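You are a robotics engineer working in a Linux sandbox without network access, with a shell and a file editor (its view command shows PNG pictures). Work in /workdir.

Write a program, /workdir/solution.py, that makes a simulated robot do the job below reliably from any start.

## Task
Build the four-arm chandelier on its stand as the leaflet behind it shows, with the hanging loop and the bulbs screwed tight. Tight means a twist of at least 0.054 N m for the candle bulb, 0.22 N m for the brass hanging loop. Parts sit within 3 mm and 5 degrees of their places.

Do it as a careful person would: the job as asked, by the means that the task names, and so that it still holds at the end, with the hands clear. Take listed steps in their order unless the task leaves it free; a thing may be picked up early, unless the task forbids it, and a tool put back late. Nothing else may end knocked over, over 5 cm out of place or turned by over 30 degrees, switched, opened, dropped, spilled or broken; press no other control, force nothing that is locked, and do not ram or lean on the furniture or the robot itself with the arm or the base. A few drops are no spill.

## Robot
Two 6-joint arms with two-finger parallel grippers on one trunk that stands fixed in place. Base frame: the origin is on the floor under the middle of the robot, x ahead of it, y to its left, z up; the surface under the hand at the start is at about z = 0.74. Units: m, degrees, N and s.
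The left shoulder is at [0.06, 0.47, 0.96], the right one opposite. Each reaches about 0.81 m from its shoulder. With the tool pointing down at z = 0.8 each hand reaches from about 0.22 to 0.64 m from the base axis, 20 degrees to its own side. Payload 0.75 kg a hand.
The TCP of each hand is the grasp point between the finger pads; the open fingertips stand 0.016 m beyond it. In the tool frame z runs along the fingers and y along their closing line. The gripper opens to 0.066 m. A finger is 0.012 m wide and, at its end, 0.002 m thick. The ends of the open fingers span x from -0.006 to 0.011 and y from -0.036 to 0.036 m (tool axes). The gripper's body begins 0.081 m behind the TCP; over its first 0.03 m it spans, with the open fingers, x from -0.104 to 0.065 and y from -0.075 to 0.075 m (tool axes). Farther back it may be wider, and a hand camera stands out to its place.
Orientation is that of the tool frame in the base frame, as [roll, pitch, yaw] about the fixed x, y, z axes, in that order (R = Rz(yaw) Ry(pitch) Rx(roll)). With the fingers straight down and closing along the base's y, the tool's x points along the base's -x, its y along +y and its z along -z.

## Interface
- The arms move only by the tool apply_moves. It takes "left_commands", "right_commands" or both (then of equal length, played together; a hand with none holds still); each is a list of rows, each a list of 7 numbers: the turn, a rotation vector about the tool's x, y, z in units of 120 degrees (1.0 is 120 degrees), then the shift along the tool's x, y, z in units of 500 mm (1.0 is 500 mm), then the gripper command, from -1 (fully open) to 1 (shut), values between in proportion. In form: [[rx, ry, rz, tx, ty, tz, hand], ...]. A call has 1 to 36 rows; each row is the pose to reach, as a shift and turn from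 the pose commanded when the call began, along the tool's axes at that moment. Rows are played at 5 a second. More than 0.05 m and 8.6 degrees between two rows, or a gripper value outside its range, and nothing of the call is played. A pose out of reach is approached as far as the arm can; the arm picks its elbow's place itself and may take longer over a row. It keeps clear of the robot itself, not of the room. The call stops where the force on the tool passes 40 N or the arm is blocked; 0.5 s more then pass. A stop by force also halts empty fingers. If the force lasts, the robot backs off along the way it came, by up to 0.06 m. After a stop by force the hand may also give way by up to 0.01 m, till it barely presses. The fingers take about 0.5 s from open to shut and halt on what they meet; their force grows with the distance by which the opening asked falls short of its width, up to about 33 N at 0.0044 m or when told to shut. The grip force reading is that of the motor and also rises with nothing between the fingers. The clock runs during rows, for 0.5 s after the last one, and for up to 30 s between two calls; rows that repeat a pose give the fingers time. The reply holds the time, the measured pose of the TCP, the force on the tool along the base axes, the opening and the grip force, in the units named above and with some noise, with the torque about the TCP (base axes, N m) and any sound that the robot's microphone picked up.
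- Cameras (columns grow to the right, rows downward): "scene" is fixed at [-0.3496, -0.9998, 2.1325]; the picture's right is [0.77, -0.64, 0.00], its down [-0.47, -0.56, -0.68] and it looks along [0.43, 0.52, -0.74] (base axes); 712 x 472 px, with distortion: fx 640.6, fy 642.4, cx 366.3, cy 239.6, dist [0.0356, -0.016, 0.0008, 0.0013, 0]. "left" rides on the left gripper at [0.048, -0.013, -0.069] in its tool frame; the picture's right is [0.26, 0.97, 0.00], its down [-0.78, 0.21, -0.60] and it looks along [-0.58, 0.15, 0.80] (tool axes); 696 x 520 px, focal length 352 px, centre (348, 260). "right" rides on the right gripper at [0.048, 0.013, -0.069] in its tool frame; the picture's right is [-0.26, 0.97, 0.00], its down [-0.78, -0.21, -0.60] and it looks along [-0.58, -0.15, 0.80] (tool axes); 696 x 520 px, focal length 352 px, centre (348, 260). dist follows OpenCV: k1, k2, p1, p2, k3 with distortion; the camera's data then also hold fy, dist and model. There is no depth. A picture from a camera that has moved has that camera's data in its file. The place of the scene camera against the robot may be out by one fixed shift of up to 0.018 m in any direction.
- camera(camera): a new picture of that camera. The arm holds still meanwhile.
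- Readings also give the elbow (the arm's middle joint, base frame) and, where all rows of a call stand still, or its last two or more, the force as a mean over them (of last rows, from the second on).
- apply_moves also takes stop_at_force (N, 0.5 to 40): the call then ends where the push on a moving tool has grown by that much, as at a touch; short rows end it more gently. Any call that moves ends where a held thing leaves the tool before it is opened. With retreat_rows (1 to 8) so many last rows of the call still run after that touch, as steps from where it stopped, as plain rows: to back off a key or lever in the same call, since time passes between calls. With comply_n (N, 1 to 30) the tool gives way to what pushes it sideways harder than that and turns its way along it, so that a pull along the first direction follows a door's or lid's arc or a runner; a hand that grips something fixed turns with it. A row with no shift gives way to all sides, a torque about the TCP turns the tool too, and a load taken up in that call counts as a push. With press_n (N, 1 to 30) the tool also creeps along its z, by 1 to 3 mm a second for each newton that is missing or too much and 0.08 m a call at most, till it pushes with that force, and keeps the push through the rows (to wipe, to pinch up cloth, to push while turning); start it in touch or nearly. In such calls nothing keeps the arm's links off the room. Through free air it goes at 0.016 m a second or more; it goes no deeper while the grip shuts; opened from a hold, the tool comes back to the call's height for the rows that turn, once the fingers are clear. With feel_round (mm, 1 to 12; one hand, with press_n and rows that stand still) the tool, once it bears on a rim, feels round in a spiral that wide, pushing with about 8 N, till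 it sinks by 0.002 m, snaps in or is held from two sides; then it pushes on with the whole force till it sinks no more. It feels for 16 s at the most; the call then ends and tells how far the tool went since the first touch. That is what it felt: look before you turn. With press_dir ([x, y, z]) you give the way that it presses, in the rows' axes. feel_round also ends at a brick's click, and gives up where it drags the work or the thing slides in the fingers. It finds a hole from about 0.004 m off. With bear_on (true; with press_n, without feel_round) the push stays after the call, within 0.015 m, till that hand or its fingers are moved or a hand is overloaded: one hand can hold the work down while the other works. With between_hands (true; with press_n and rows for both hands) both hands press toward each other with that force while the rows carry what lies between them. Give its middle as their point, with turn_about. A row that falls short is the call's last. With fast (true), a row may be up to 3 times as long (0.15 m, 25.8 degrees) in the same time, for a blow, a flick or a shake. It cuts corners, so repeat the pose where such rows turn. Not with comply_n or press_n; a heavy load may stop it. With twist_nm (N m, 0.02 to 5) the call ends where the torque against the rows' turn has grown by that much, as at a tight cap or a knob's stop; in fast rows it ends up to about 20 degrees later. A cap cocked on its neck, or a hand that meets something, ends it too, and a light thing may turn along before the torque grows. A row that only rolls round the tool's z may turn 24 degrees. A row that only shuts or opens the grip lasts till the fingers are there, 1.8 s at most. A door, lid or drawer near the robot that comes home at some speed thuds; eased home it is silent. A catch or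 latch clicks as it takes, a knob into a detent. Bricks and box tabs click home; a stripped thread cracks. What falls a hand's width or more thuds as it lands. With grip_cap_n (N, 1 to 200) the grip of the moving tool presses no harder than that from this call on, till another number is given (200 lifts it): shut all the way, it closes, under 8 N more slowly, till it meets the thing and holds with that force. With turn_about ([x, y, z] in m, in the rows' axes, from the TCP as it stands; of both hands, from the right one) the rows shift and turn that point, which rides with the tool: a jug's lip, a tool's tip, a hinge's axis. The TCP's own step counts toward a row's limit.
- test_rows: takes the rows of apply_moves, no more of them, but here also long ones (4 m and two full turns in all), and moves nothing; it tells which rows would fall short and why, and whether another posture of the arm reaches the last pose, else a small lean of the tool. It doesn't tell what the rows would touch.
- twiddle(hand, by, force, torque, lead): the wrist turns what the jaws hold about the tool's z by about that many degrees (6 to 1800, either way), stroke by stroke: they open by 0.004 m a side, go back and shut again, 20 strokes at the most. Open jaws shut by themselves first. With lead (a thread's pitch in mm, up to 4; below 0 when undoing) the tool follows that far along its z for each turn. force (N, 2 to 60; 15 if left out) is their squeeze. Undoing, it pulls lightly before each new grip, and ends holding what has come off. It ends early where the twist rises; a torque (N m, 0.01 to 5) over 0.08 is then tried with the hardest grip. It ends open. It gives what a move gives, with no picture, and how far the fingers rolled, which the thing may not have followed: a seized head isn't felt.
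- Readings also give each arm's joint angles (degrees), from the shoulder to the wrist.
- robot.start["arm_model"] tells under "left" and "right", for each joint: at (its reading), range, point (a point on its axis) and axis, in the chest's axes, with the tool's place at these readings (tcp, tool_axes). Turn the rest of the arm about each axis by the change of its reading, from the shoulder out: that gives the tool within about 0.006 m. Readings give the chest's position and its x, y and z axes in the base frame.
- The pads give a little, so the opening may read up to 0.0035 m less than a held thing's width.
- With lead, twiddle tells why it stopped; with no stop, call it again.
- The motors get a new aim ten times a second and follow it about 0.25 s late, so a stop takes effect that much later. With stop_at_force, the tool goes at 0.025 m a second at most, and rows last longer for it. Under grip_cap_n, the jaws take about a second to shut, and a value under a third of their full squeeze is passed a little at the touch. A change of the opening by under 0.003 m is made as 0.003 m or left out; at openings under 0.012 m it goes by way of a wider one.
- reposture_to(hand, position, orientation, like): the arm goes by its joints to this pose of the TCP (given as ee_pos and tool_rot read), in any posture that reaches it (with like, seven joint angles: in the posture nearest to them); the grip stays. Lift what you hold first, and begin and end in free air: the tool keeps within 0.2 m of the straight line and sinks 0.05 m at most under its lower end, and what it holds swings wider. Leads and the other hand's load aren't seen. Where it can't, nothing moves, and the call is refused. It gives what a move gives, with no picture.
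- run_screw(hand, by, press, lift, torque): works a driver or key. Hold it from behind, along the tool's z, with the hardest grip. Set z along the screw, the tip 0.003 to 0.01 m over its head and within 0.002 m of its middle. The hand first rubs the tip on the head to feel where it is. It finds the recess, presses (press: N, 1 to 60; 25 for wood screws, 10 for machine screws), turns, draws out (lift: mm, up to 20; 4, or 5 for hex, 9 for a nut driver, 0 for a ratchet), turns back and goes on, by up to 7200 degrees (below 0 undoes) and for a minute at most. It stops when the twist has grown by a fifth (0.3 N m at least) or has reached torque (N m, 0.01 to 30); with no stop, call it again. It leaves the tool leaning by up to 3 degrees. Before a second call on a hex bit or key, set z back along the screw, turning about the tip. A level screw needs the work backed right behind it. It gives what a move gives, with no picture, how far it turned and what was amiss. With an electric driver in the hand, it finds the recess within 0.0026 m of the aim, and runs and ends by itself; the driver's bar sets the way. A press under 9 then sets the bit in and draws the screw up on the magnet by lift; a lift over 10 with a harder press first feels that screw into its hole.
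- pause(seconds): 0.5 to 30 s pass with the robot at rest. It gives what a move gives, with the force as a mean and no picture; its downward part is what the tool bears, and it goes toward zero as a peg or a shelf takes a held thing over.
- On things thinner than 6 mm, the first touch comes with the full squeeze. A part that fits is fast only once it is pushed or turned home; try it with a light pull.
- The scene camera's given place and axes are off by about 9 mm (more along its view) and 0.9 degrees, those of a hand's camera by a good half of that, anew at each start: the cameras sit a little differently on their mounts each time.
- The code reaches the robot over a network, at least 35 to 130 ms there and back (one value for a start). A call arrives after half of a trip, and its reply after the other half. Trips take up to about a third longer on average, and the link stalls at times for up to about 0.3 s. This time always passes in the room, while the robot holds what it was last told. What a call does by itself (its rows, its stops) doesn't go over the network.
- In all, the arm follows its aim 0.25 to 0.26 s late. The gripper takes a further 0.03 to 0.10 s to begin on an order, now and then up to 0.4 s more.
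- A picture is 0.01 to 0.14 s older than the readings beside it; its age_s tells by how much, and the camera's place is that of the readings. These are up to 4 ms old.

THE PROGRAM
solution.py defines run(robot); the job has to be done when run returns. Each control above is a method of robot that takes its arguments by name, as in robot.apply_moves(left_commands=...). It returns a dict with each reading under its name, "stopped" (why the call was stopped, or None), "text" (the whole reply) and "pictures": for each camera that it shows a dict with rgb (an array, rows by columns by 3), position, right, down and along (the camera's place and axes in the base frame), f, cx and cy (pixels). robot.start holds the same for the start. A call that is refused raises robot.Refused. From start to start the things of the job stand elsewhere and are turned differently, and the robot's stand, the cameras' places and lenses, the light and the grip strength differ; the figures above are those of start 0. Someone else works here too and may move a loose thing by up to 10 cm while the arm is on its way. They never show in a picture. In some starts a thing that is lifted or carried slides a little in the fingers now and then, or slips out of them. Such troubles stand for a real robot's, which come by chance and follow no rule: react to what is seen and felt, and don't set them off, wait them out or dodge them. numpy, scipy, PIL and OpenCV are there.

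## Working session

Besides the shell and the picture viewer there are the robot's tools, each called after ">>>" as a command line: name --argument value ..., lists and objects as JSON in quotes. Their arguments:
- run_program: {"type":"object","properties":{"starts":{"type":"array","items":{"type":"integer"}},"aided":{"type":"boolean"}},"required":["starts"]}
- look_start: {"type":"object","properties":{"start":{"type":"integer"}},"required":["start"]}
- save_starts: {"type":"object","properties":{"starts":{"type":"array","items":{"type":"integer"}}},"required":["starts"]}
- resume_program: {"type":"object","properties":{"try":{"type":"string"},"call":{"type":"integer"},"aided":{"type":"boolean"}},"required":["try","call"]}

Start 0 reads:
t: 0.0
left_ee_pos: [0.3455, 0.078, 0.9935]
left_tool_rot: [179.3, -0.5, -180.0]
left_ft_force: [-0.6, 0.5, 0.3]
left_wrist_torque: [0.03, 0.0, 0.01]
left_width: 0.0661
left_grip_force: 0.0
left_joint angles: [54.0, 26.7, 0.0, 64.8, 0.0, 89.4, 53.9]
left_elbow: [0.171, 0.3179, 1.2011]
right_ee_pos: [0.3215, -0.2677, 1.1176]
right_tool_rot: [-179.7, -0.3, -179.9]
right_ft_force: [0.4, -0.5, -0.6]
right_wrist_torque: [0.06, -0.02, 0.02]
right_width: 0.0661
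right_grip_force: 0.0
right_joint angles: [37.8, -4.3, 0.0, 84.0, 0.0, 100.8, 37.7]
right_elbow: [0.089, -0.447, 1.2639]
chest position: [-0.0001, -0.0002, 0.96]
chest axes: [[1.0, 0.0004, 0.0], [-0.0004, 1.0, 0.0], [0.0, 0.0, 1.0]]
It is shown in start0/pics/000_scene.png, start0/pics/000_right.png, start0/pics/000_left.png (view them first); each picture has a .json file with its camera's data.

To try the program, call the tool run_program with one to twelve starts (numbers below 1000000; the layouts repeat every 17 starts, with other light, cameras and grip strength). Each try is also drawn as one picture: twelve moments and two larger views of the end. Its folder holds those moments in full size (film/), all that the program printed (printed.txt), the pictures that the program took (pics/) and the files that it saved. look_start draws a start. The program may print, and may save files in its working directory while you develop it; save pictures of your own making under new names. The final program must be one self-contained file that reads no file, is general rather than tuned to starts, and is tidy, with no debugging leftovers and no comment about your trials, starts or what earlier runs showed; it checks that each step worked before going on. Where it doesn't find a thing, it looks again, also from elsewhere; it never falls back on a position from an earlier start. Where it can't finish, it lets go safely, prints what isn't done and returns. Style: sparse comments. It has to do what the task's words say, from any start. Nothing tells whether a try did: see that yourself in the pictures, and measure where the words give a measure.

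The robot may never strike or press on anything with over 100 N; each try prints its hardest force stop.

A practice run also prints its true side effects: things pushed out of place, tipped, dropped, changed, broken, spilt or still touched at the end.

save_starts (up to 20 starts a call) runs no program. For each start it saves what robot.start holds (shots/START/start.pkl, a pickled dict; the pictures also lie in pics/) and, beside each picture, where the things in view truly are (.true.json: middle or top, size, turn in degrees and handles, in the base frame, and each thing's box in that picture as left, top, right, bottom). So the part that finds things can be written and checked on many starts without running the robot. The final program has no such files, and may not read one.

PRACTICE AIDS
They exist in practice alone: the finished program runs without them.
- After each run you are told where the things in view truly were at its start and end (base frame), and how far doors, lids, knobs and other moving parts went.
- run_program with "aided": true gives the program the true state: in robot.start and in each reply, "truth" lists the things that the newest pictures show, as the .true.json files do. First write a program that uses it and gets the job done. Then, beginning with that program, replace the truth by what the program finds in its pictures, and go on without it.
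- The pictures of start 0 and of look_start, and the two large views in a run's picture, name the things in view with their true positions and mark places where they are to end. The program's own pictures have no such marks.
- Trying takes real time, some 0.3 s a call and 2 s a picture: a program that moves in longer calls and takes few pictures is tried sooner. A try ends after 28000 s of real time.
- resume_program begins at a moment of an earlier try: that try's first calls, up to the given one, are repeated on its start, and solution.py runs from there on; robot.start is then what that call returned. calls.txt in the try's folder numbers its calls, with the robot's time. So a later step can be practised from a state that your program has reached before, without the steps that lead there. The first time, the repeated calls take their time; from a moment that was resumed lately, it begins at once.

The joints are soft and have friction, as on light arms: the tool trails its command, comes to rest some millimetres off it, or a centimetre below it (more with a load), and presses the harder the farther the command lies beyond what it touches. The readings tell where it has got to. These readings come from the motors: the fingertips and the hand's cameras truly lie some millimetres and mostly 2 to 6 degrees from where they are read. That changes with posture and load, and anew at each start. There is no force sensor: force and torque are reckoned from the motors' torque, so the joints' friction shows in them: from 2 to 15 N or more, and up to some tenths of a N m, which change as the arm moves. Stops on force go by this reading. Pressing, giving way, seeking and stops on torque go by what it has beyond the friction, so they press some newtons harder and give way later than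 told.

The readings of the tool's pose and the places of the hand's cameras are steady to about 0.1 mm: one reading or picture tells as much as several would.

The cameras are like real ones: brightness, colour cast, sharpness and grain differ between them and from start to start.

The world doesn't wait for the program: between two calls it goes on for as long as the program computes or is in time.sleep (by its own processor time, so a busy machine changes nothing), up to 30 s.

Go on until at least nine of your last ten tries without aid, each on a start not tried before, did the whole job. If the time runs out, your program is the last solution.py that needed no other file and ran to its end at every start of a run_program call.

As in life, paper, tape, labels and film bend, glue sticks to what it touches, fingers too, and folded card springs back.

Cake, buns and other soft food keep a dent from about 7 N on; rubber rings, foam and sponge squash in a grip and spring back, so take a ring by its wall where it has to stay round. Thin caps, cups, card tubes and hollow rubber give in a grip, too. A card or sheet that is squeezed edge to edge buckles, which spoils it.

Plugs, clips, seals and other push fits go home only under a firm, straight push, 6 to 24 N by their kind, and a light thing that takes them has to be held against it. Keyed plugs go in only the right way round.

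```bash
cd /workdir; ls -laR . | head -50; cat start0/pics/*.json; nproc; free -g; python3 -V; pip list 2>/dev/null
```

```text
.:
total 16
drwxr-xr-x  4 agent agent 4096 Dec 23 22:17 .
drwxr-xr-x 22 root  root  4096 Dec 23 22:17 ..
drwxr-xr-x  2 agent agent 4096 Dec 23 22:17 pics
drwxr-xr-x  3 agent agent 4096 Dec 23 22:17 start0

./pics:
total 8
drwxr-xr-x 2 agent agent 4096 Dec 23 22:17 .
drwxr-xr-x 4 agent agent 4096 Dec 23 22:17 ..

./start0:
total 12
drwxr-xr-x 3 agent agent 4096 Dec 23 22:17 .
drwxr-xr-x 4 agent agent 4096 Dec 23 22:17 ..
drwxr-xr-x 2 agent agent 4096 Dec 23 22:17 pics

./start0/pics:
total 1460
drwxr-xr-x 2 agent agent   4096 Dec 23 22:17 .
drwxr-xr-x 3 agent agent   4096 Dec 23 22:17 ..
-rw-r--r-- 1 agent agent    197 Jan  1  1970 000_left.json
-rw-r--r-- 1 agent agent 536194 Jan  1  1970 000_left.png
-rw-r--r-- 1 agent agent    198 Jan  1  1970 000_right.json
-rw-r--r-- 1 agent agent 484471 Jan  1  1970 000_right.png
-rw-r--r-- 1 agent agent    277 Jan  1  1970 000_scene.json
-rw-r--r-- 1 agent agent 450374 Jan  1  1970 000_scene.png
{"position": [0.2983, 0.0645, 1.0631], "right": [-0.2563, 0.9665, 0.0133], "down": [0.7802, 0.1987, 0.5932], "along": [0.5706, 0.1624, -0.805], "f": 352.0, "cx": 348.0, "cy": 260.0, "age_s": 0.035}{"position": [0.2739, -0.2547, 1.1879], "right": [0.2549, 0.9669, -0.0072], "down": [0.779, -0.2008, 0.594], "along": [0.5729, -0.157, -0.8044], "f": 352.0, "cx": 348.0, "cy": 260.0, "age_s": 0.019}{"position": [-0.3496, -0.9998, 2.1325], "right": [0.7667, -0.6421, 0.0], "down": [-0.4726, -0.5643, -0.6769], "along": [0.4346, 0.5189, -0.7361], "f": 640.6, "cx": 366.3, "cy": 239.6, "fy": 642.4, "dist": [0.0356, -0.016, 0.0008, 0.0013, 0], "model": "radial", "age_s": 0.043}2
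               total        used        free      shared  buff/cache   available
Mem:               3           0           3           0           0           3
Swap:              0           0           0
Python 3.13.15
```

View /workdir/start0/pics/000_scene.png

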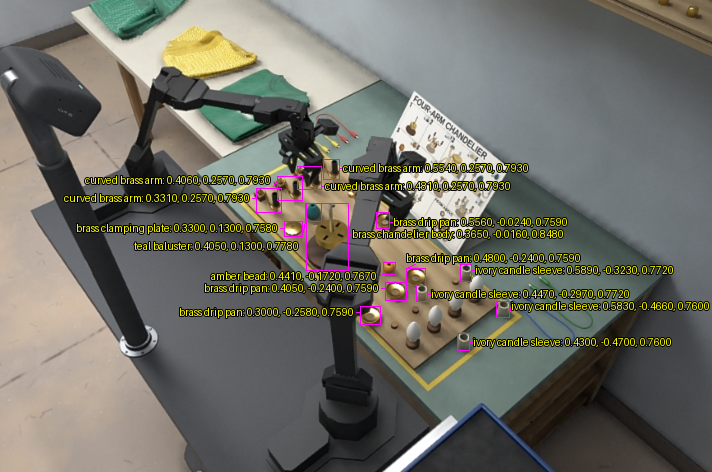

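View /workdir/start0/pics/000_right.png

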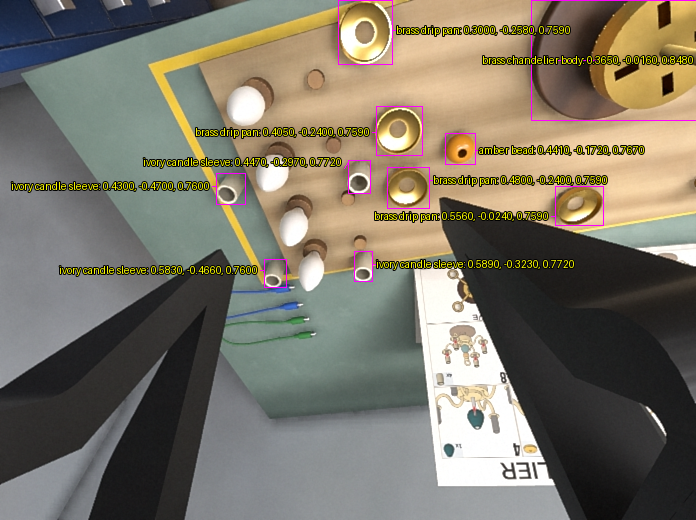

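View /workdir/start0/pics/000_left.png

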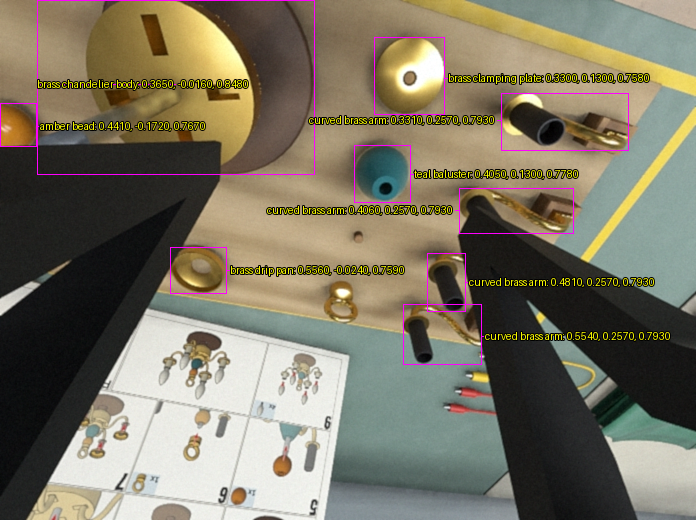

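>>> save_starts --starts '[0,1,2,3,4,5,6,7,8,9,10,11,12,13,14,15,16]'

```text
shots/0: start.pkl, pics/000_scene.true.json, pics/000_right.true.json, pics/000_left.true.json
shots/1: start.pkl, pics/000_scene.true.json, pics/000_right.true.json, pics/000_left.true.json
shots/2: start.pkl, pics/000_scene.true.json, pics/000_right.true.json, pics/000_left.true.json
shots/3: start.pkl, pics/000_scene.true.json, pics/000_right.true.json, pics/000_left.true.json
shots/4: start.pkl, pics/000_scene.true.json, pics/000_right.true.json, pics/000_left.true.json
shots/5: start.pkl, pics/000_scene.true.json, pics/000_right.true.json, pics/000_left.true.json
shots/6: start.pkl, pics/000_scene.true.json, pics/000_right.true.json, pics/000_left.true.json
shots/7: start.pkl, pics/000_scene.true.json, pics/000_right.true.json, pics/000_left.true.json
shots/8: start.pkl, pics/000_scene.true.json, pics/000_right.true.json, pics/000_left.true.json
shots/9: start.pkl, pics/000_scene.true.json, pics/000_right.true.json, pics/000_left.true.json
shots/10: start.pkl, pics/000_scene.true.json, pics/000_right.true.json, pics/000_left.true.json
shots/11: start.pkl, pics/000_scene.true.json, pics/000_right.true.json, pics/000_left.true.json
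shots/12: start.pkl, pics/000_scene.true.json, pics/000_right.true.json, pics/000_left.true.json
shots/13: start.pkl, pics/000_scene.true.json, pics/000_right.true.json, pics/000_left.true.json
shots/14: start.pkl, pics/000_scene.true.json, pics/000_right.true.json, pics/000_left.true.json
shots/15: start.pkl, pics/000_scene.true.json, pics/000_right.true.json, pics/000_left.true.json
shots/16: start.pkl, pics/000_scene.true.json, pics/000_right.true.json, pics/000_left.true.json
```

>>> look_start --start 1

```text
t: 0.0
left_ee_pos: [0.2897, -0.004, 0.9916]
left_tool_rot: [179.2, -0.3, 179.9]
left_ft_force: [-0.2, -0.3, 0.9]
left_wrist_torque: [0.02, 0.03, -0.01]
left_width: 0.0661
left_grip_force: 0.1
left_joint angles: [64.1, 37.9, 0.0, 46.1, 0.0, 96.9, 64.0]
left_elbow: [0.1609, 0.2622, 1.16]
right_ee_pos: [0.3746, -0.3167, 1.0574]
right_tool_rot: [-179.9, -0.5, 180.0]
right_ft_force: [0.2, -0.5, -0.5]
right_wrist_torque: [0.02, 0.02, -0.03]
right_width: 0.0661
right_grip_force: 0.1
right_joint angles: [25.9, -1.4, 0.0, 92.3, 0.1, 89.7, 25.8]
right_elbow: [0.1069, -0.4471, 1.2609]
chest position: [-0.0002, 0.0002, 0.9601]
chest axes: [[1.0, 0.0, 0.0], [0.0, 1.0, 0.0], [0.0, 0.0, 1.0]]
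pictures: runs/002_start1/pics/000_scene.png, runs/002_start1/pics/000_right.png, runs/002_start1/pics/000_left.png
```

```bash
cd /workdir; ls -R shots/0 runs; cat shots/0/pics/000_scene.true.json; echo; cat shots/0/pics/000_left.true.json; python3 -c "
import pickle
s=pickle.load(open('shots/0/start.pkl','rb'))
for k,v in s.items():
    if k!='pictures': print(k,repr(v))
for k,v in s['pictures'].items(): print(k,{a:(b if a!='rgb' else b.shape) for a,b in v.items()})
"
```

```text
runs:
002_start1

runs/002_start1:
pics

runs/002_start1/pics:
000_left.json
000_left.png
000_right.json
000_right.png
000_scene.json
000_scene.png

shots/0:
pics
start.pkl

shots/0/pics:
000_left.json
000_left.png
000_left.true.json
000_right.json
000_right.png
000_right.true.json
000_scene.json
000_scene.png
000_scene.true.json
{"time_s": 0.0, "things": [{"name": "brass chandelier body", "centre": [0.365, -0.016, 0.848], "size": [0.152, 0.152, 0.193], "yaw": -28.0, "tilt": 0, "foot_top_z": [0.752, 0.945], "box": [306, 203, 348, 270]}, {"name": "curved brass arm", "centre": [0.331, 0.257, 0.793], "size": [0.115, 0.028, 0.085], "yaw": -90.0, "tilt": 1, "foot_top_z": [0.75, 0.835], "box": [256, 188, 281, 212]}, {"name": "brass drip pan", "centre": [0.3, -0.258, 0.759], "size": [0.055, 0.055, 0.015], "yaw": -111.0, "tilt": 0, "foot_top_z": [0.752, 0.767], "box": [360, 306, 380, 324]}, {"name": "ivory candle sleeve", "centre": [0.447, -0.297, 0.772], "size": [0.027, 0.027, 0.04], "yaw": -80.0, "tilt": 0, "foot_top_z": [0.752, 0.792], "box": [416, 285, 427, 301]}, {"name": "curved brass arm", "centre": [0.406, 0.257, 0.793], "size": [0.115, 0.028, 0.085], "yaw": -90.0, "tilt": 1, "foot_top_z": [0.75, 0.835], "box": [277, 176, 302, 200]}, {"name": "brass drip pan", "centre": [0.405, -0.24, 0.759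], "size": [0.055, 0.055, 0.015], "yaw": -90.0, "tilt": 0, "foot_top_z": [0.752, 0.767], "box": [385, 282, 406, 300]}, {"name": "ivory candle sleeve", "centre": [0.589, -0.323, 0.772], "size": [0.027, 0.027, 0.04], "yaw": -104.0, "tilt": 0, "foot_top_z": [0.752, 0.792], "box": [460, 264, 471, 281]}, {"name": "curved brass arm", "centre": [0.481, 0.257, 0.793], "size": [0.115, 0.028, 0.085], "yaw": -90.0, "tilt": 1, "foot_top_z": [0.75, 0.835], "box": [297, 166, 321, 189]}, {"name": "brass drip pan", "centre": [0.48, -0.24, 0.759], "size": [0.055, 0.055, 0.015], "yaw": -90.0, "tilt": 0, "foot_top_z": [0.752, 0.767], "box": [406, 268, 425, 285]}, {"name": "ivory candle sleeve", "centre": [0.43, -0.47, 0.76], "size": [0.027, 0.027, 0.04], "yaw": -177.0, "tilt": 0, "foot_top_z": [0.74, 0.78], "box": [457, 333, 469, 350]}, {"name": "curved brass arm", "centre": [0.554, 0.257, 0.793], "size": [0.115, 0.028, 0.085], "yaw": -90.0, "tilt": 1, "foot_top_z": [0.75, 0.835], "box": [323, 159, 339, 179]}, {"name": "brass drip pan", "centre": [0.556, -0.024, 0.759], "size": [0.055, 0.055, 0.015], "yaw": 109.0, "tilt": 0, "foot_top_z": [0.752, 0.767], "box": [376, 212, 389, 228]}, {"name": "ivory candle sleeve", "centre": [0.583, -0.466, 0.76], "size": [0.027, 0.027, 0.04], "yaw": -61.0, "tilt": 0, "foot_top_z": [0.74, 0.78], "box": [496, 301, 509, 317]}, {"name": "brass clamping plate", "centre": [0.33, 0.13, 0.758], "size": [0.053, 0.053, 0.012], "yaw": -90.0, "tilt": 0, "foot_top_z": [0.752, 0.764], "box": [284, 221, 302, 236]}, {"name": "teal baluster", "centre": [0.405, 0.13, 0.778], "size": [0.048, 0.048, 0.052], "yaw": -90.0, "tilt": 0, "foot_top_z": [0.752, 0.804], "box": [305, 203, 321, 221]}, {"name": "amber bead", "centre": [0.441, -0.172, 0.767], "size": [0.034, 0.034, 0.03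], "yaw": -51.0, "tilt": 0, "foot_top_z": [0.752, 0.782], "box": [383, 262, 395, 274]}]}
{"time_s": 0.0, "things": [{"name": "brass chandelier body", "centre": [0.365, -0.016, 0.848], "size": [0.152, 0.152, 0.193], "yaw": -28.0, "tilt": 0, "foot_top_z": [0.752, 0.945], "box": [37, 0, 314, 174]}, {"name": "curved brass arm", "centre": [0.331, 0.257, 0.793], "size": [0.115, 0.028, 0.085], "yaw": -90.0, "tilt": 1, "foot_top_z": [0.75, 0.835], "box": [501, 93, 628, 150]}, {"name": "brass drip pan", "centre": [0.3, -0.258, 0.759], "size": [0.055, 0.055, 0.015], "yaw": -111.0, "tilt": 0, "foot_top_z": [0.752, 0.767]}, {"name": "ivory candle sleeve", "centre": [0.447, -0.297, 0.772], "size": [0.027, 0.027, 0.04], "yaw": -80.0, "tilt": 0, "foot_top_z": [0.752, 0.792]}, {"name": "curved brass arm", "centre": [0.406, 0.257, 0.793], "size": [0.115, 0.028, 0.085], "yaw": -90.0, "tilt": 1, "foot_top_z": [0.75, 0.835], "box": [459, 188, 573, 233]}, {"name": "brass drip pan", "centre": [0.405, -0.24, 0.759], "size": [0.055, 0.055, 0.015], "yaw": -90.0, "tilt": 0, "foot_top_z": [0.752, 0.767]}, {"name": "ivory candle sleeve", "centre": [0.589, -0.323, 0.772], "size": [0.027, 0.027, 0.04], "yaw": -104.0, "tilt": 0, "foot_top_z": [0.752, 0.792]}, {"name": "curved brass arm", "centre": [0.481, 0.257, 0.793], "size": [0.115, 0.028, 0.085], "yaw": -90.0, "tilt": 1, "foot_top_z": [0.75, 0.835], "box": [427, 253, 465, 311]}, {"name": "brass drip pan", "centre": [0.48, -0.24, 0.759], "size": [0.055, 0.055, 0.015], "yaw": -90.0, "tilt": 0, "foot_top_z": [0.752, 0.767]}, {"name": "ivory candle sleeve", "centre": [0.43, -0.47, 0.76], "size": [0.027, 0.027, 0.04], "yaw": -177.0, "tilt": 0, "foot_top_z": [0.74, 0.78]}, {"name": "curved brass arm", "centre": [0.554, 0.257, 0.793], "size": [0.115, 0.028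, 0.085], "yaw": -90.0, "tilt": 1, "foot_top_z": [0.75, 0.835], "box": [403, 304, 481, 364]}, {"name": "brass drip pan", "centre": [0.556, -0.024, 0.759], "size": [0.055, 0.055, 0.015], "yaw": 109.0, "tilt": 0, "foot_top_z": [0.752, 0.767], "box": [170, 247, 226, 293]}, {"name": "ivory candle sleeve", "centre": [0.583, -0.466, 0.76], "size": [0.027, 0.027, 0.04], "yaw": -61.0, "tilt": 0, "foot_top_z": [0.74, 0.78]}, {"name": "brass clamping plate", "centre": [0.33, 0.13, 0.758], "size": [0.053, 0.053, 0.012], "yaw": -90.0, "tilt": 0, "foot_top_z": [0.752, 0.764], "box": [374, 37, 444, 114]}, {"name": "teal baluster", "centre": [0.405, 0.13, 0.778], "size": [0.048, 0.048, 0.052], "yaw": -90.0, "tilt": 0, "foot_top_z": [0.752, 0.804], "box": [354, 145, 410, 202]}, {"name": "amber bead", "centre": [0.441, -0.172, 0.767], "size": [0.034, 0.034, 0.03], "yaw": -51.0, "tilt": 0, "foot_top_z": [0.752, 0.782], "box": [0, 103, 36, 146]}]}stopped None
text 't: 0.0\nleft_ee_pos: [0.3455, 0.078, 0.9935]\nleft_tool_rot: [179.3, -0.5, -180.0]\nleft_ft_force: [-0.6, 0.5, 0.3]\nleft_wrist_torque: [0.03, 0.0, 0.01]\nleft_width: 0.0661\nleft_grip_force: 0.0\nleft_joint angles: [54.0, 26.7, 0.0, 64.8, 0.0, 89.4, 53.9]\nleft_elbow: [0.171, 0.3179, 1.2011]\nright_ee_pos: [0.3215, -0.2677, 1.1176]\nright_tool_rot: [-179.7, -0.3, -179.9]\nright_ft_force: [0.4, -0.5, -0.6]\nright_wrist_torque: [0.06, -0.02, 0.02]\nright_width: 0.0661\nright_grip_force: 0.0\nright_joint angles: [37.8, -4.3, 0.0, 84.0, 0.0, 100.8, 37.7]\nright_elbow: [0.089, -0.447, 1.2639]\nchest position: [-0.0001, -0.0002, 0.96]\nchest axes: [[1.0, 0.0004, 0.0], [-0.0004, 1.0, 0.0], [0.0, 0.0, 1.0]]'
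t 0.0
left_ee_pos [0.3455, 0.078, 0.9935]
left_tool_rot [179.3, -0.5, -180.0]
left_ft_force [-0.6, 0.5, 0.3]
left_wrist_torque [0.03, 0.0, 0.01]
left_width 0.0661
left_grip_force 0.0
left_joint angles [54.0, 26.7, 0.0, 64.8, 0.0, 89.4, 53.9]
left_elbow [0.171, 0.3179, 1.2011]
right_ee_pos [0.3215, -0.2677, 1.1176]
right_tool_rot [-179.7, -0.3, -179.9]
right_ft_force [0.4, -0.5, -0.6]
right_wrist_torque [0.06, -0.02, 0.02]
right_width 0.0661
right_grip_force 0.0
right_joint angles [37.8, -4.3, 0.0, 84.0, 0.0, 100.8, 37.7]
right_elbow [0.089, -0.447, 1.2639]
chest position [-0.0001, -0.0002, 0.96]
chest axes [[1.0, 0.0004, 0.0], [-0.0004, 1.0, 0.0], [0.0, 0.0, 1.0]]
arm_model {'left': {'at': [53.95, 26.74, 0.0, 64.77, 0.04, 89.36, 53.91], 'range': [[-175.0, 175.0], [-104.0, 70.0], [0.0, 0.0], [2.0, 178.0], [-175.0, 175.0], [-105.0, 126.0], [-175.0, 175.0]], 'point': [[0.06, 0.47, -0.048], [0.06, 0.47, 0.0], [0.06, 0.47, 0.0], [0.1707, 0.3179, 0.2411], [0.2884, 0.1562, 0.2358], [0.3472, 0.0754, 0.2332], [0.3462, 0.0766, 0.1285]], 'axis': [[0.0, 0.0, -1.0], [0.8085, 0.5885, 0.0], [0.0, 0.0, 0.0], [0.8085, 0.5885, 0.0], [-0.5882, 0.8083, 0.0264], [0.8085, 0.5885, -0.0006], [0.0094, -0.0119, 0.9999]], 'slides': [False, False, False, False, False, False, False], 'tcp': [0.3454, 0.0778, 0.0335], 'tool_axes': [[-1.0, -0.0001, 0.0086], [0.0, 0.9999, 0.0119], [-0.0086, 0.0119, -0.9999]]}, 'right': {'at': [37.76, -4.31, 0.0, 84.0, -0.04, 100.81, 37.67], 'range': [[-175.0, 175.0], [-104.0, 70.0], [0.0, 0.0], [2.0, 178.0], [-175.0, 175.0], [-105.0, 126.0], [-175.0, 175.0]], 'point': [[0.06, -0.47, -0.0481], [0.06, -0.47, 0.0], [0.06, -0.47, 0.0], [0.0891, -0.4474, 0.3036], [0.2447, -0.3269, 0.3394], [0.3225, -0.2667, 0.3573], [0.3218, -0.2673, 0.2526]], 'axis': [[0.0, 0.0, 1.0], [-0.6124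, 0.7906, 0.0], [0.0, 0.0, 0.0], [-0.6124, 0.7906, 0.0], [0.7778, 0.6025, 0.1789], [-0.6123, 0.7906, -0.0006], [-0.0066, -0.0059, -1.0]], 'slides': [False, False, False, False, False, False, False], 'tcp': [0.3212, -0.2679, 0.1576], 'tool_axes': [[-1.0, -0.0007, 0.0058], [-0.0008, 1.0, -0.0059], [-0.0058, -0.0059, -1.0]]}}
scene {'position': array([-0.3496, -0.9998,  2.1325]), 'right': array([ 0.7667, -0.6421,  0.    ]), 'down': array([-0.4726, -0.5643, -0.6769]), 'along': array([ 0.4346,  0.5189, -0.7361]), 'f': 640.6, 'cx': 366.3, 'cy': 239.6, 'fy': 642.4, 'dist': array([ 0.0356, -0.016 ,  0.0008,  0.0013,  0.    ]), 'model': 'radial', 'age_s': 0.043, 'rgb': (472, 712, 3)}
right {'position': array([ 0.2739, -0.2547,  1.1879]), 'right': array([ 0.2549,  0.9669, -0.0072]), 'down': array([ 0.779 , -0.2008,  0.594 ]), 'along': array([ 0.5729, -0.157 , -0.8044]), 'f': 352.0, 'cx': 348.0, 'cy': 260.0, 'age_s': 0.019, 'rgb': (520, 696, 3)}
left {'position': array([0.2983, 0.0645, 1.0631]), 'right': array([-0.2563,  0.9665,  0.0133]), 'down': array([0.7802, 0.1987, 0.5932]), 'along': array([ 0.5706,  0.1624, -0.805 ]), 'f': 352.0, 'cx': 348.0, 'cy': 260.0, 'age_s': 0.035, 'rgb': (520, 696, 3)}
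```

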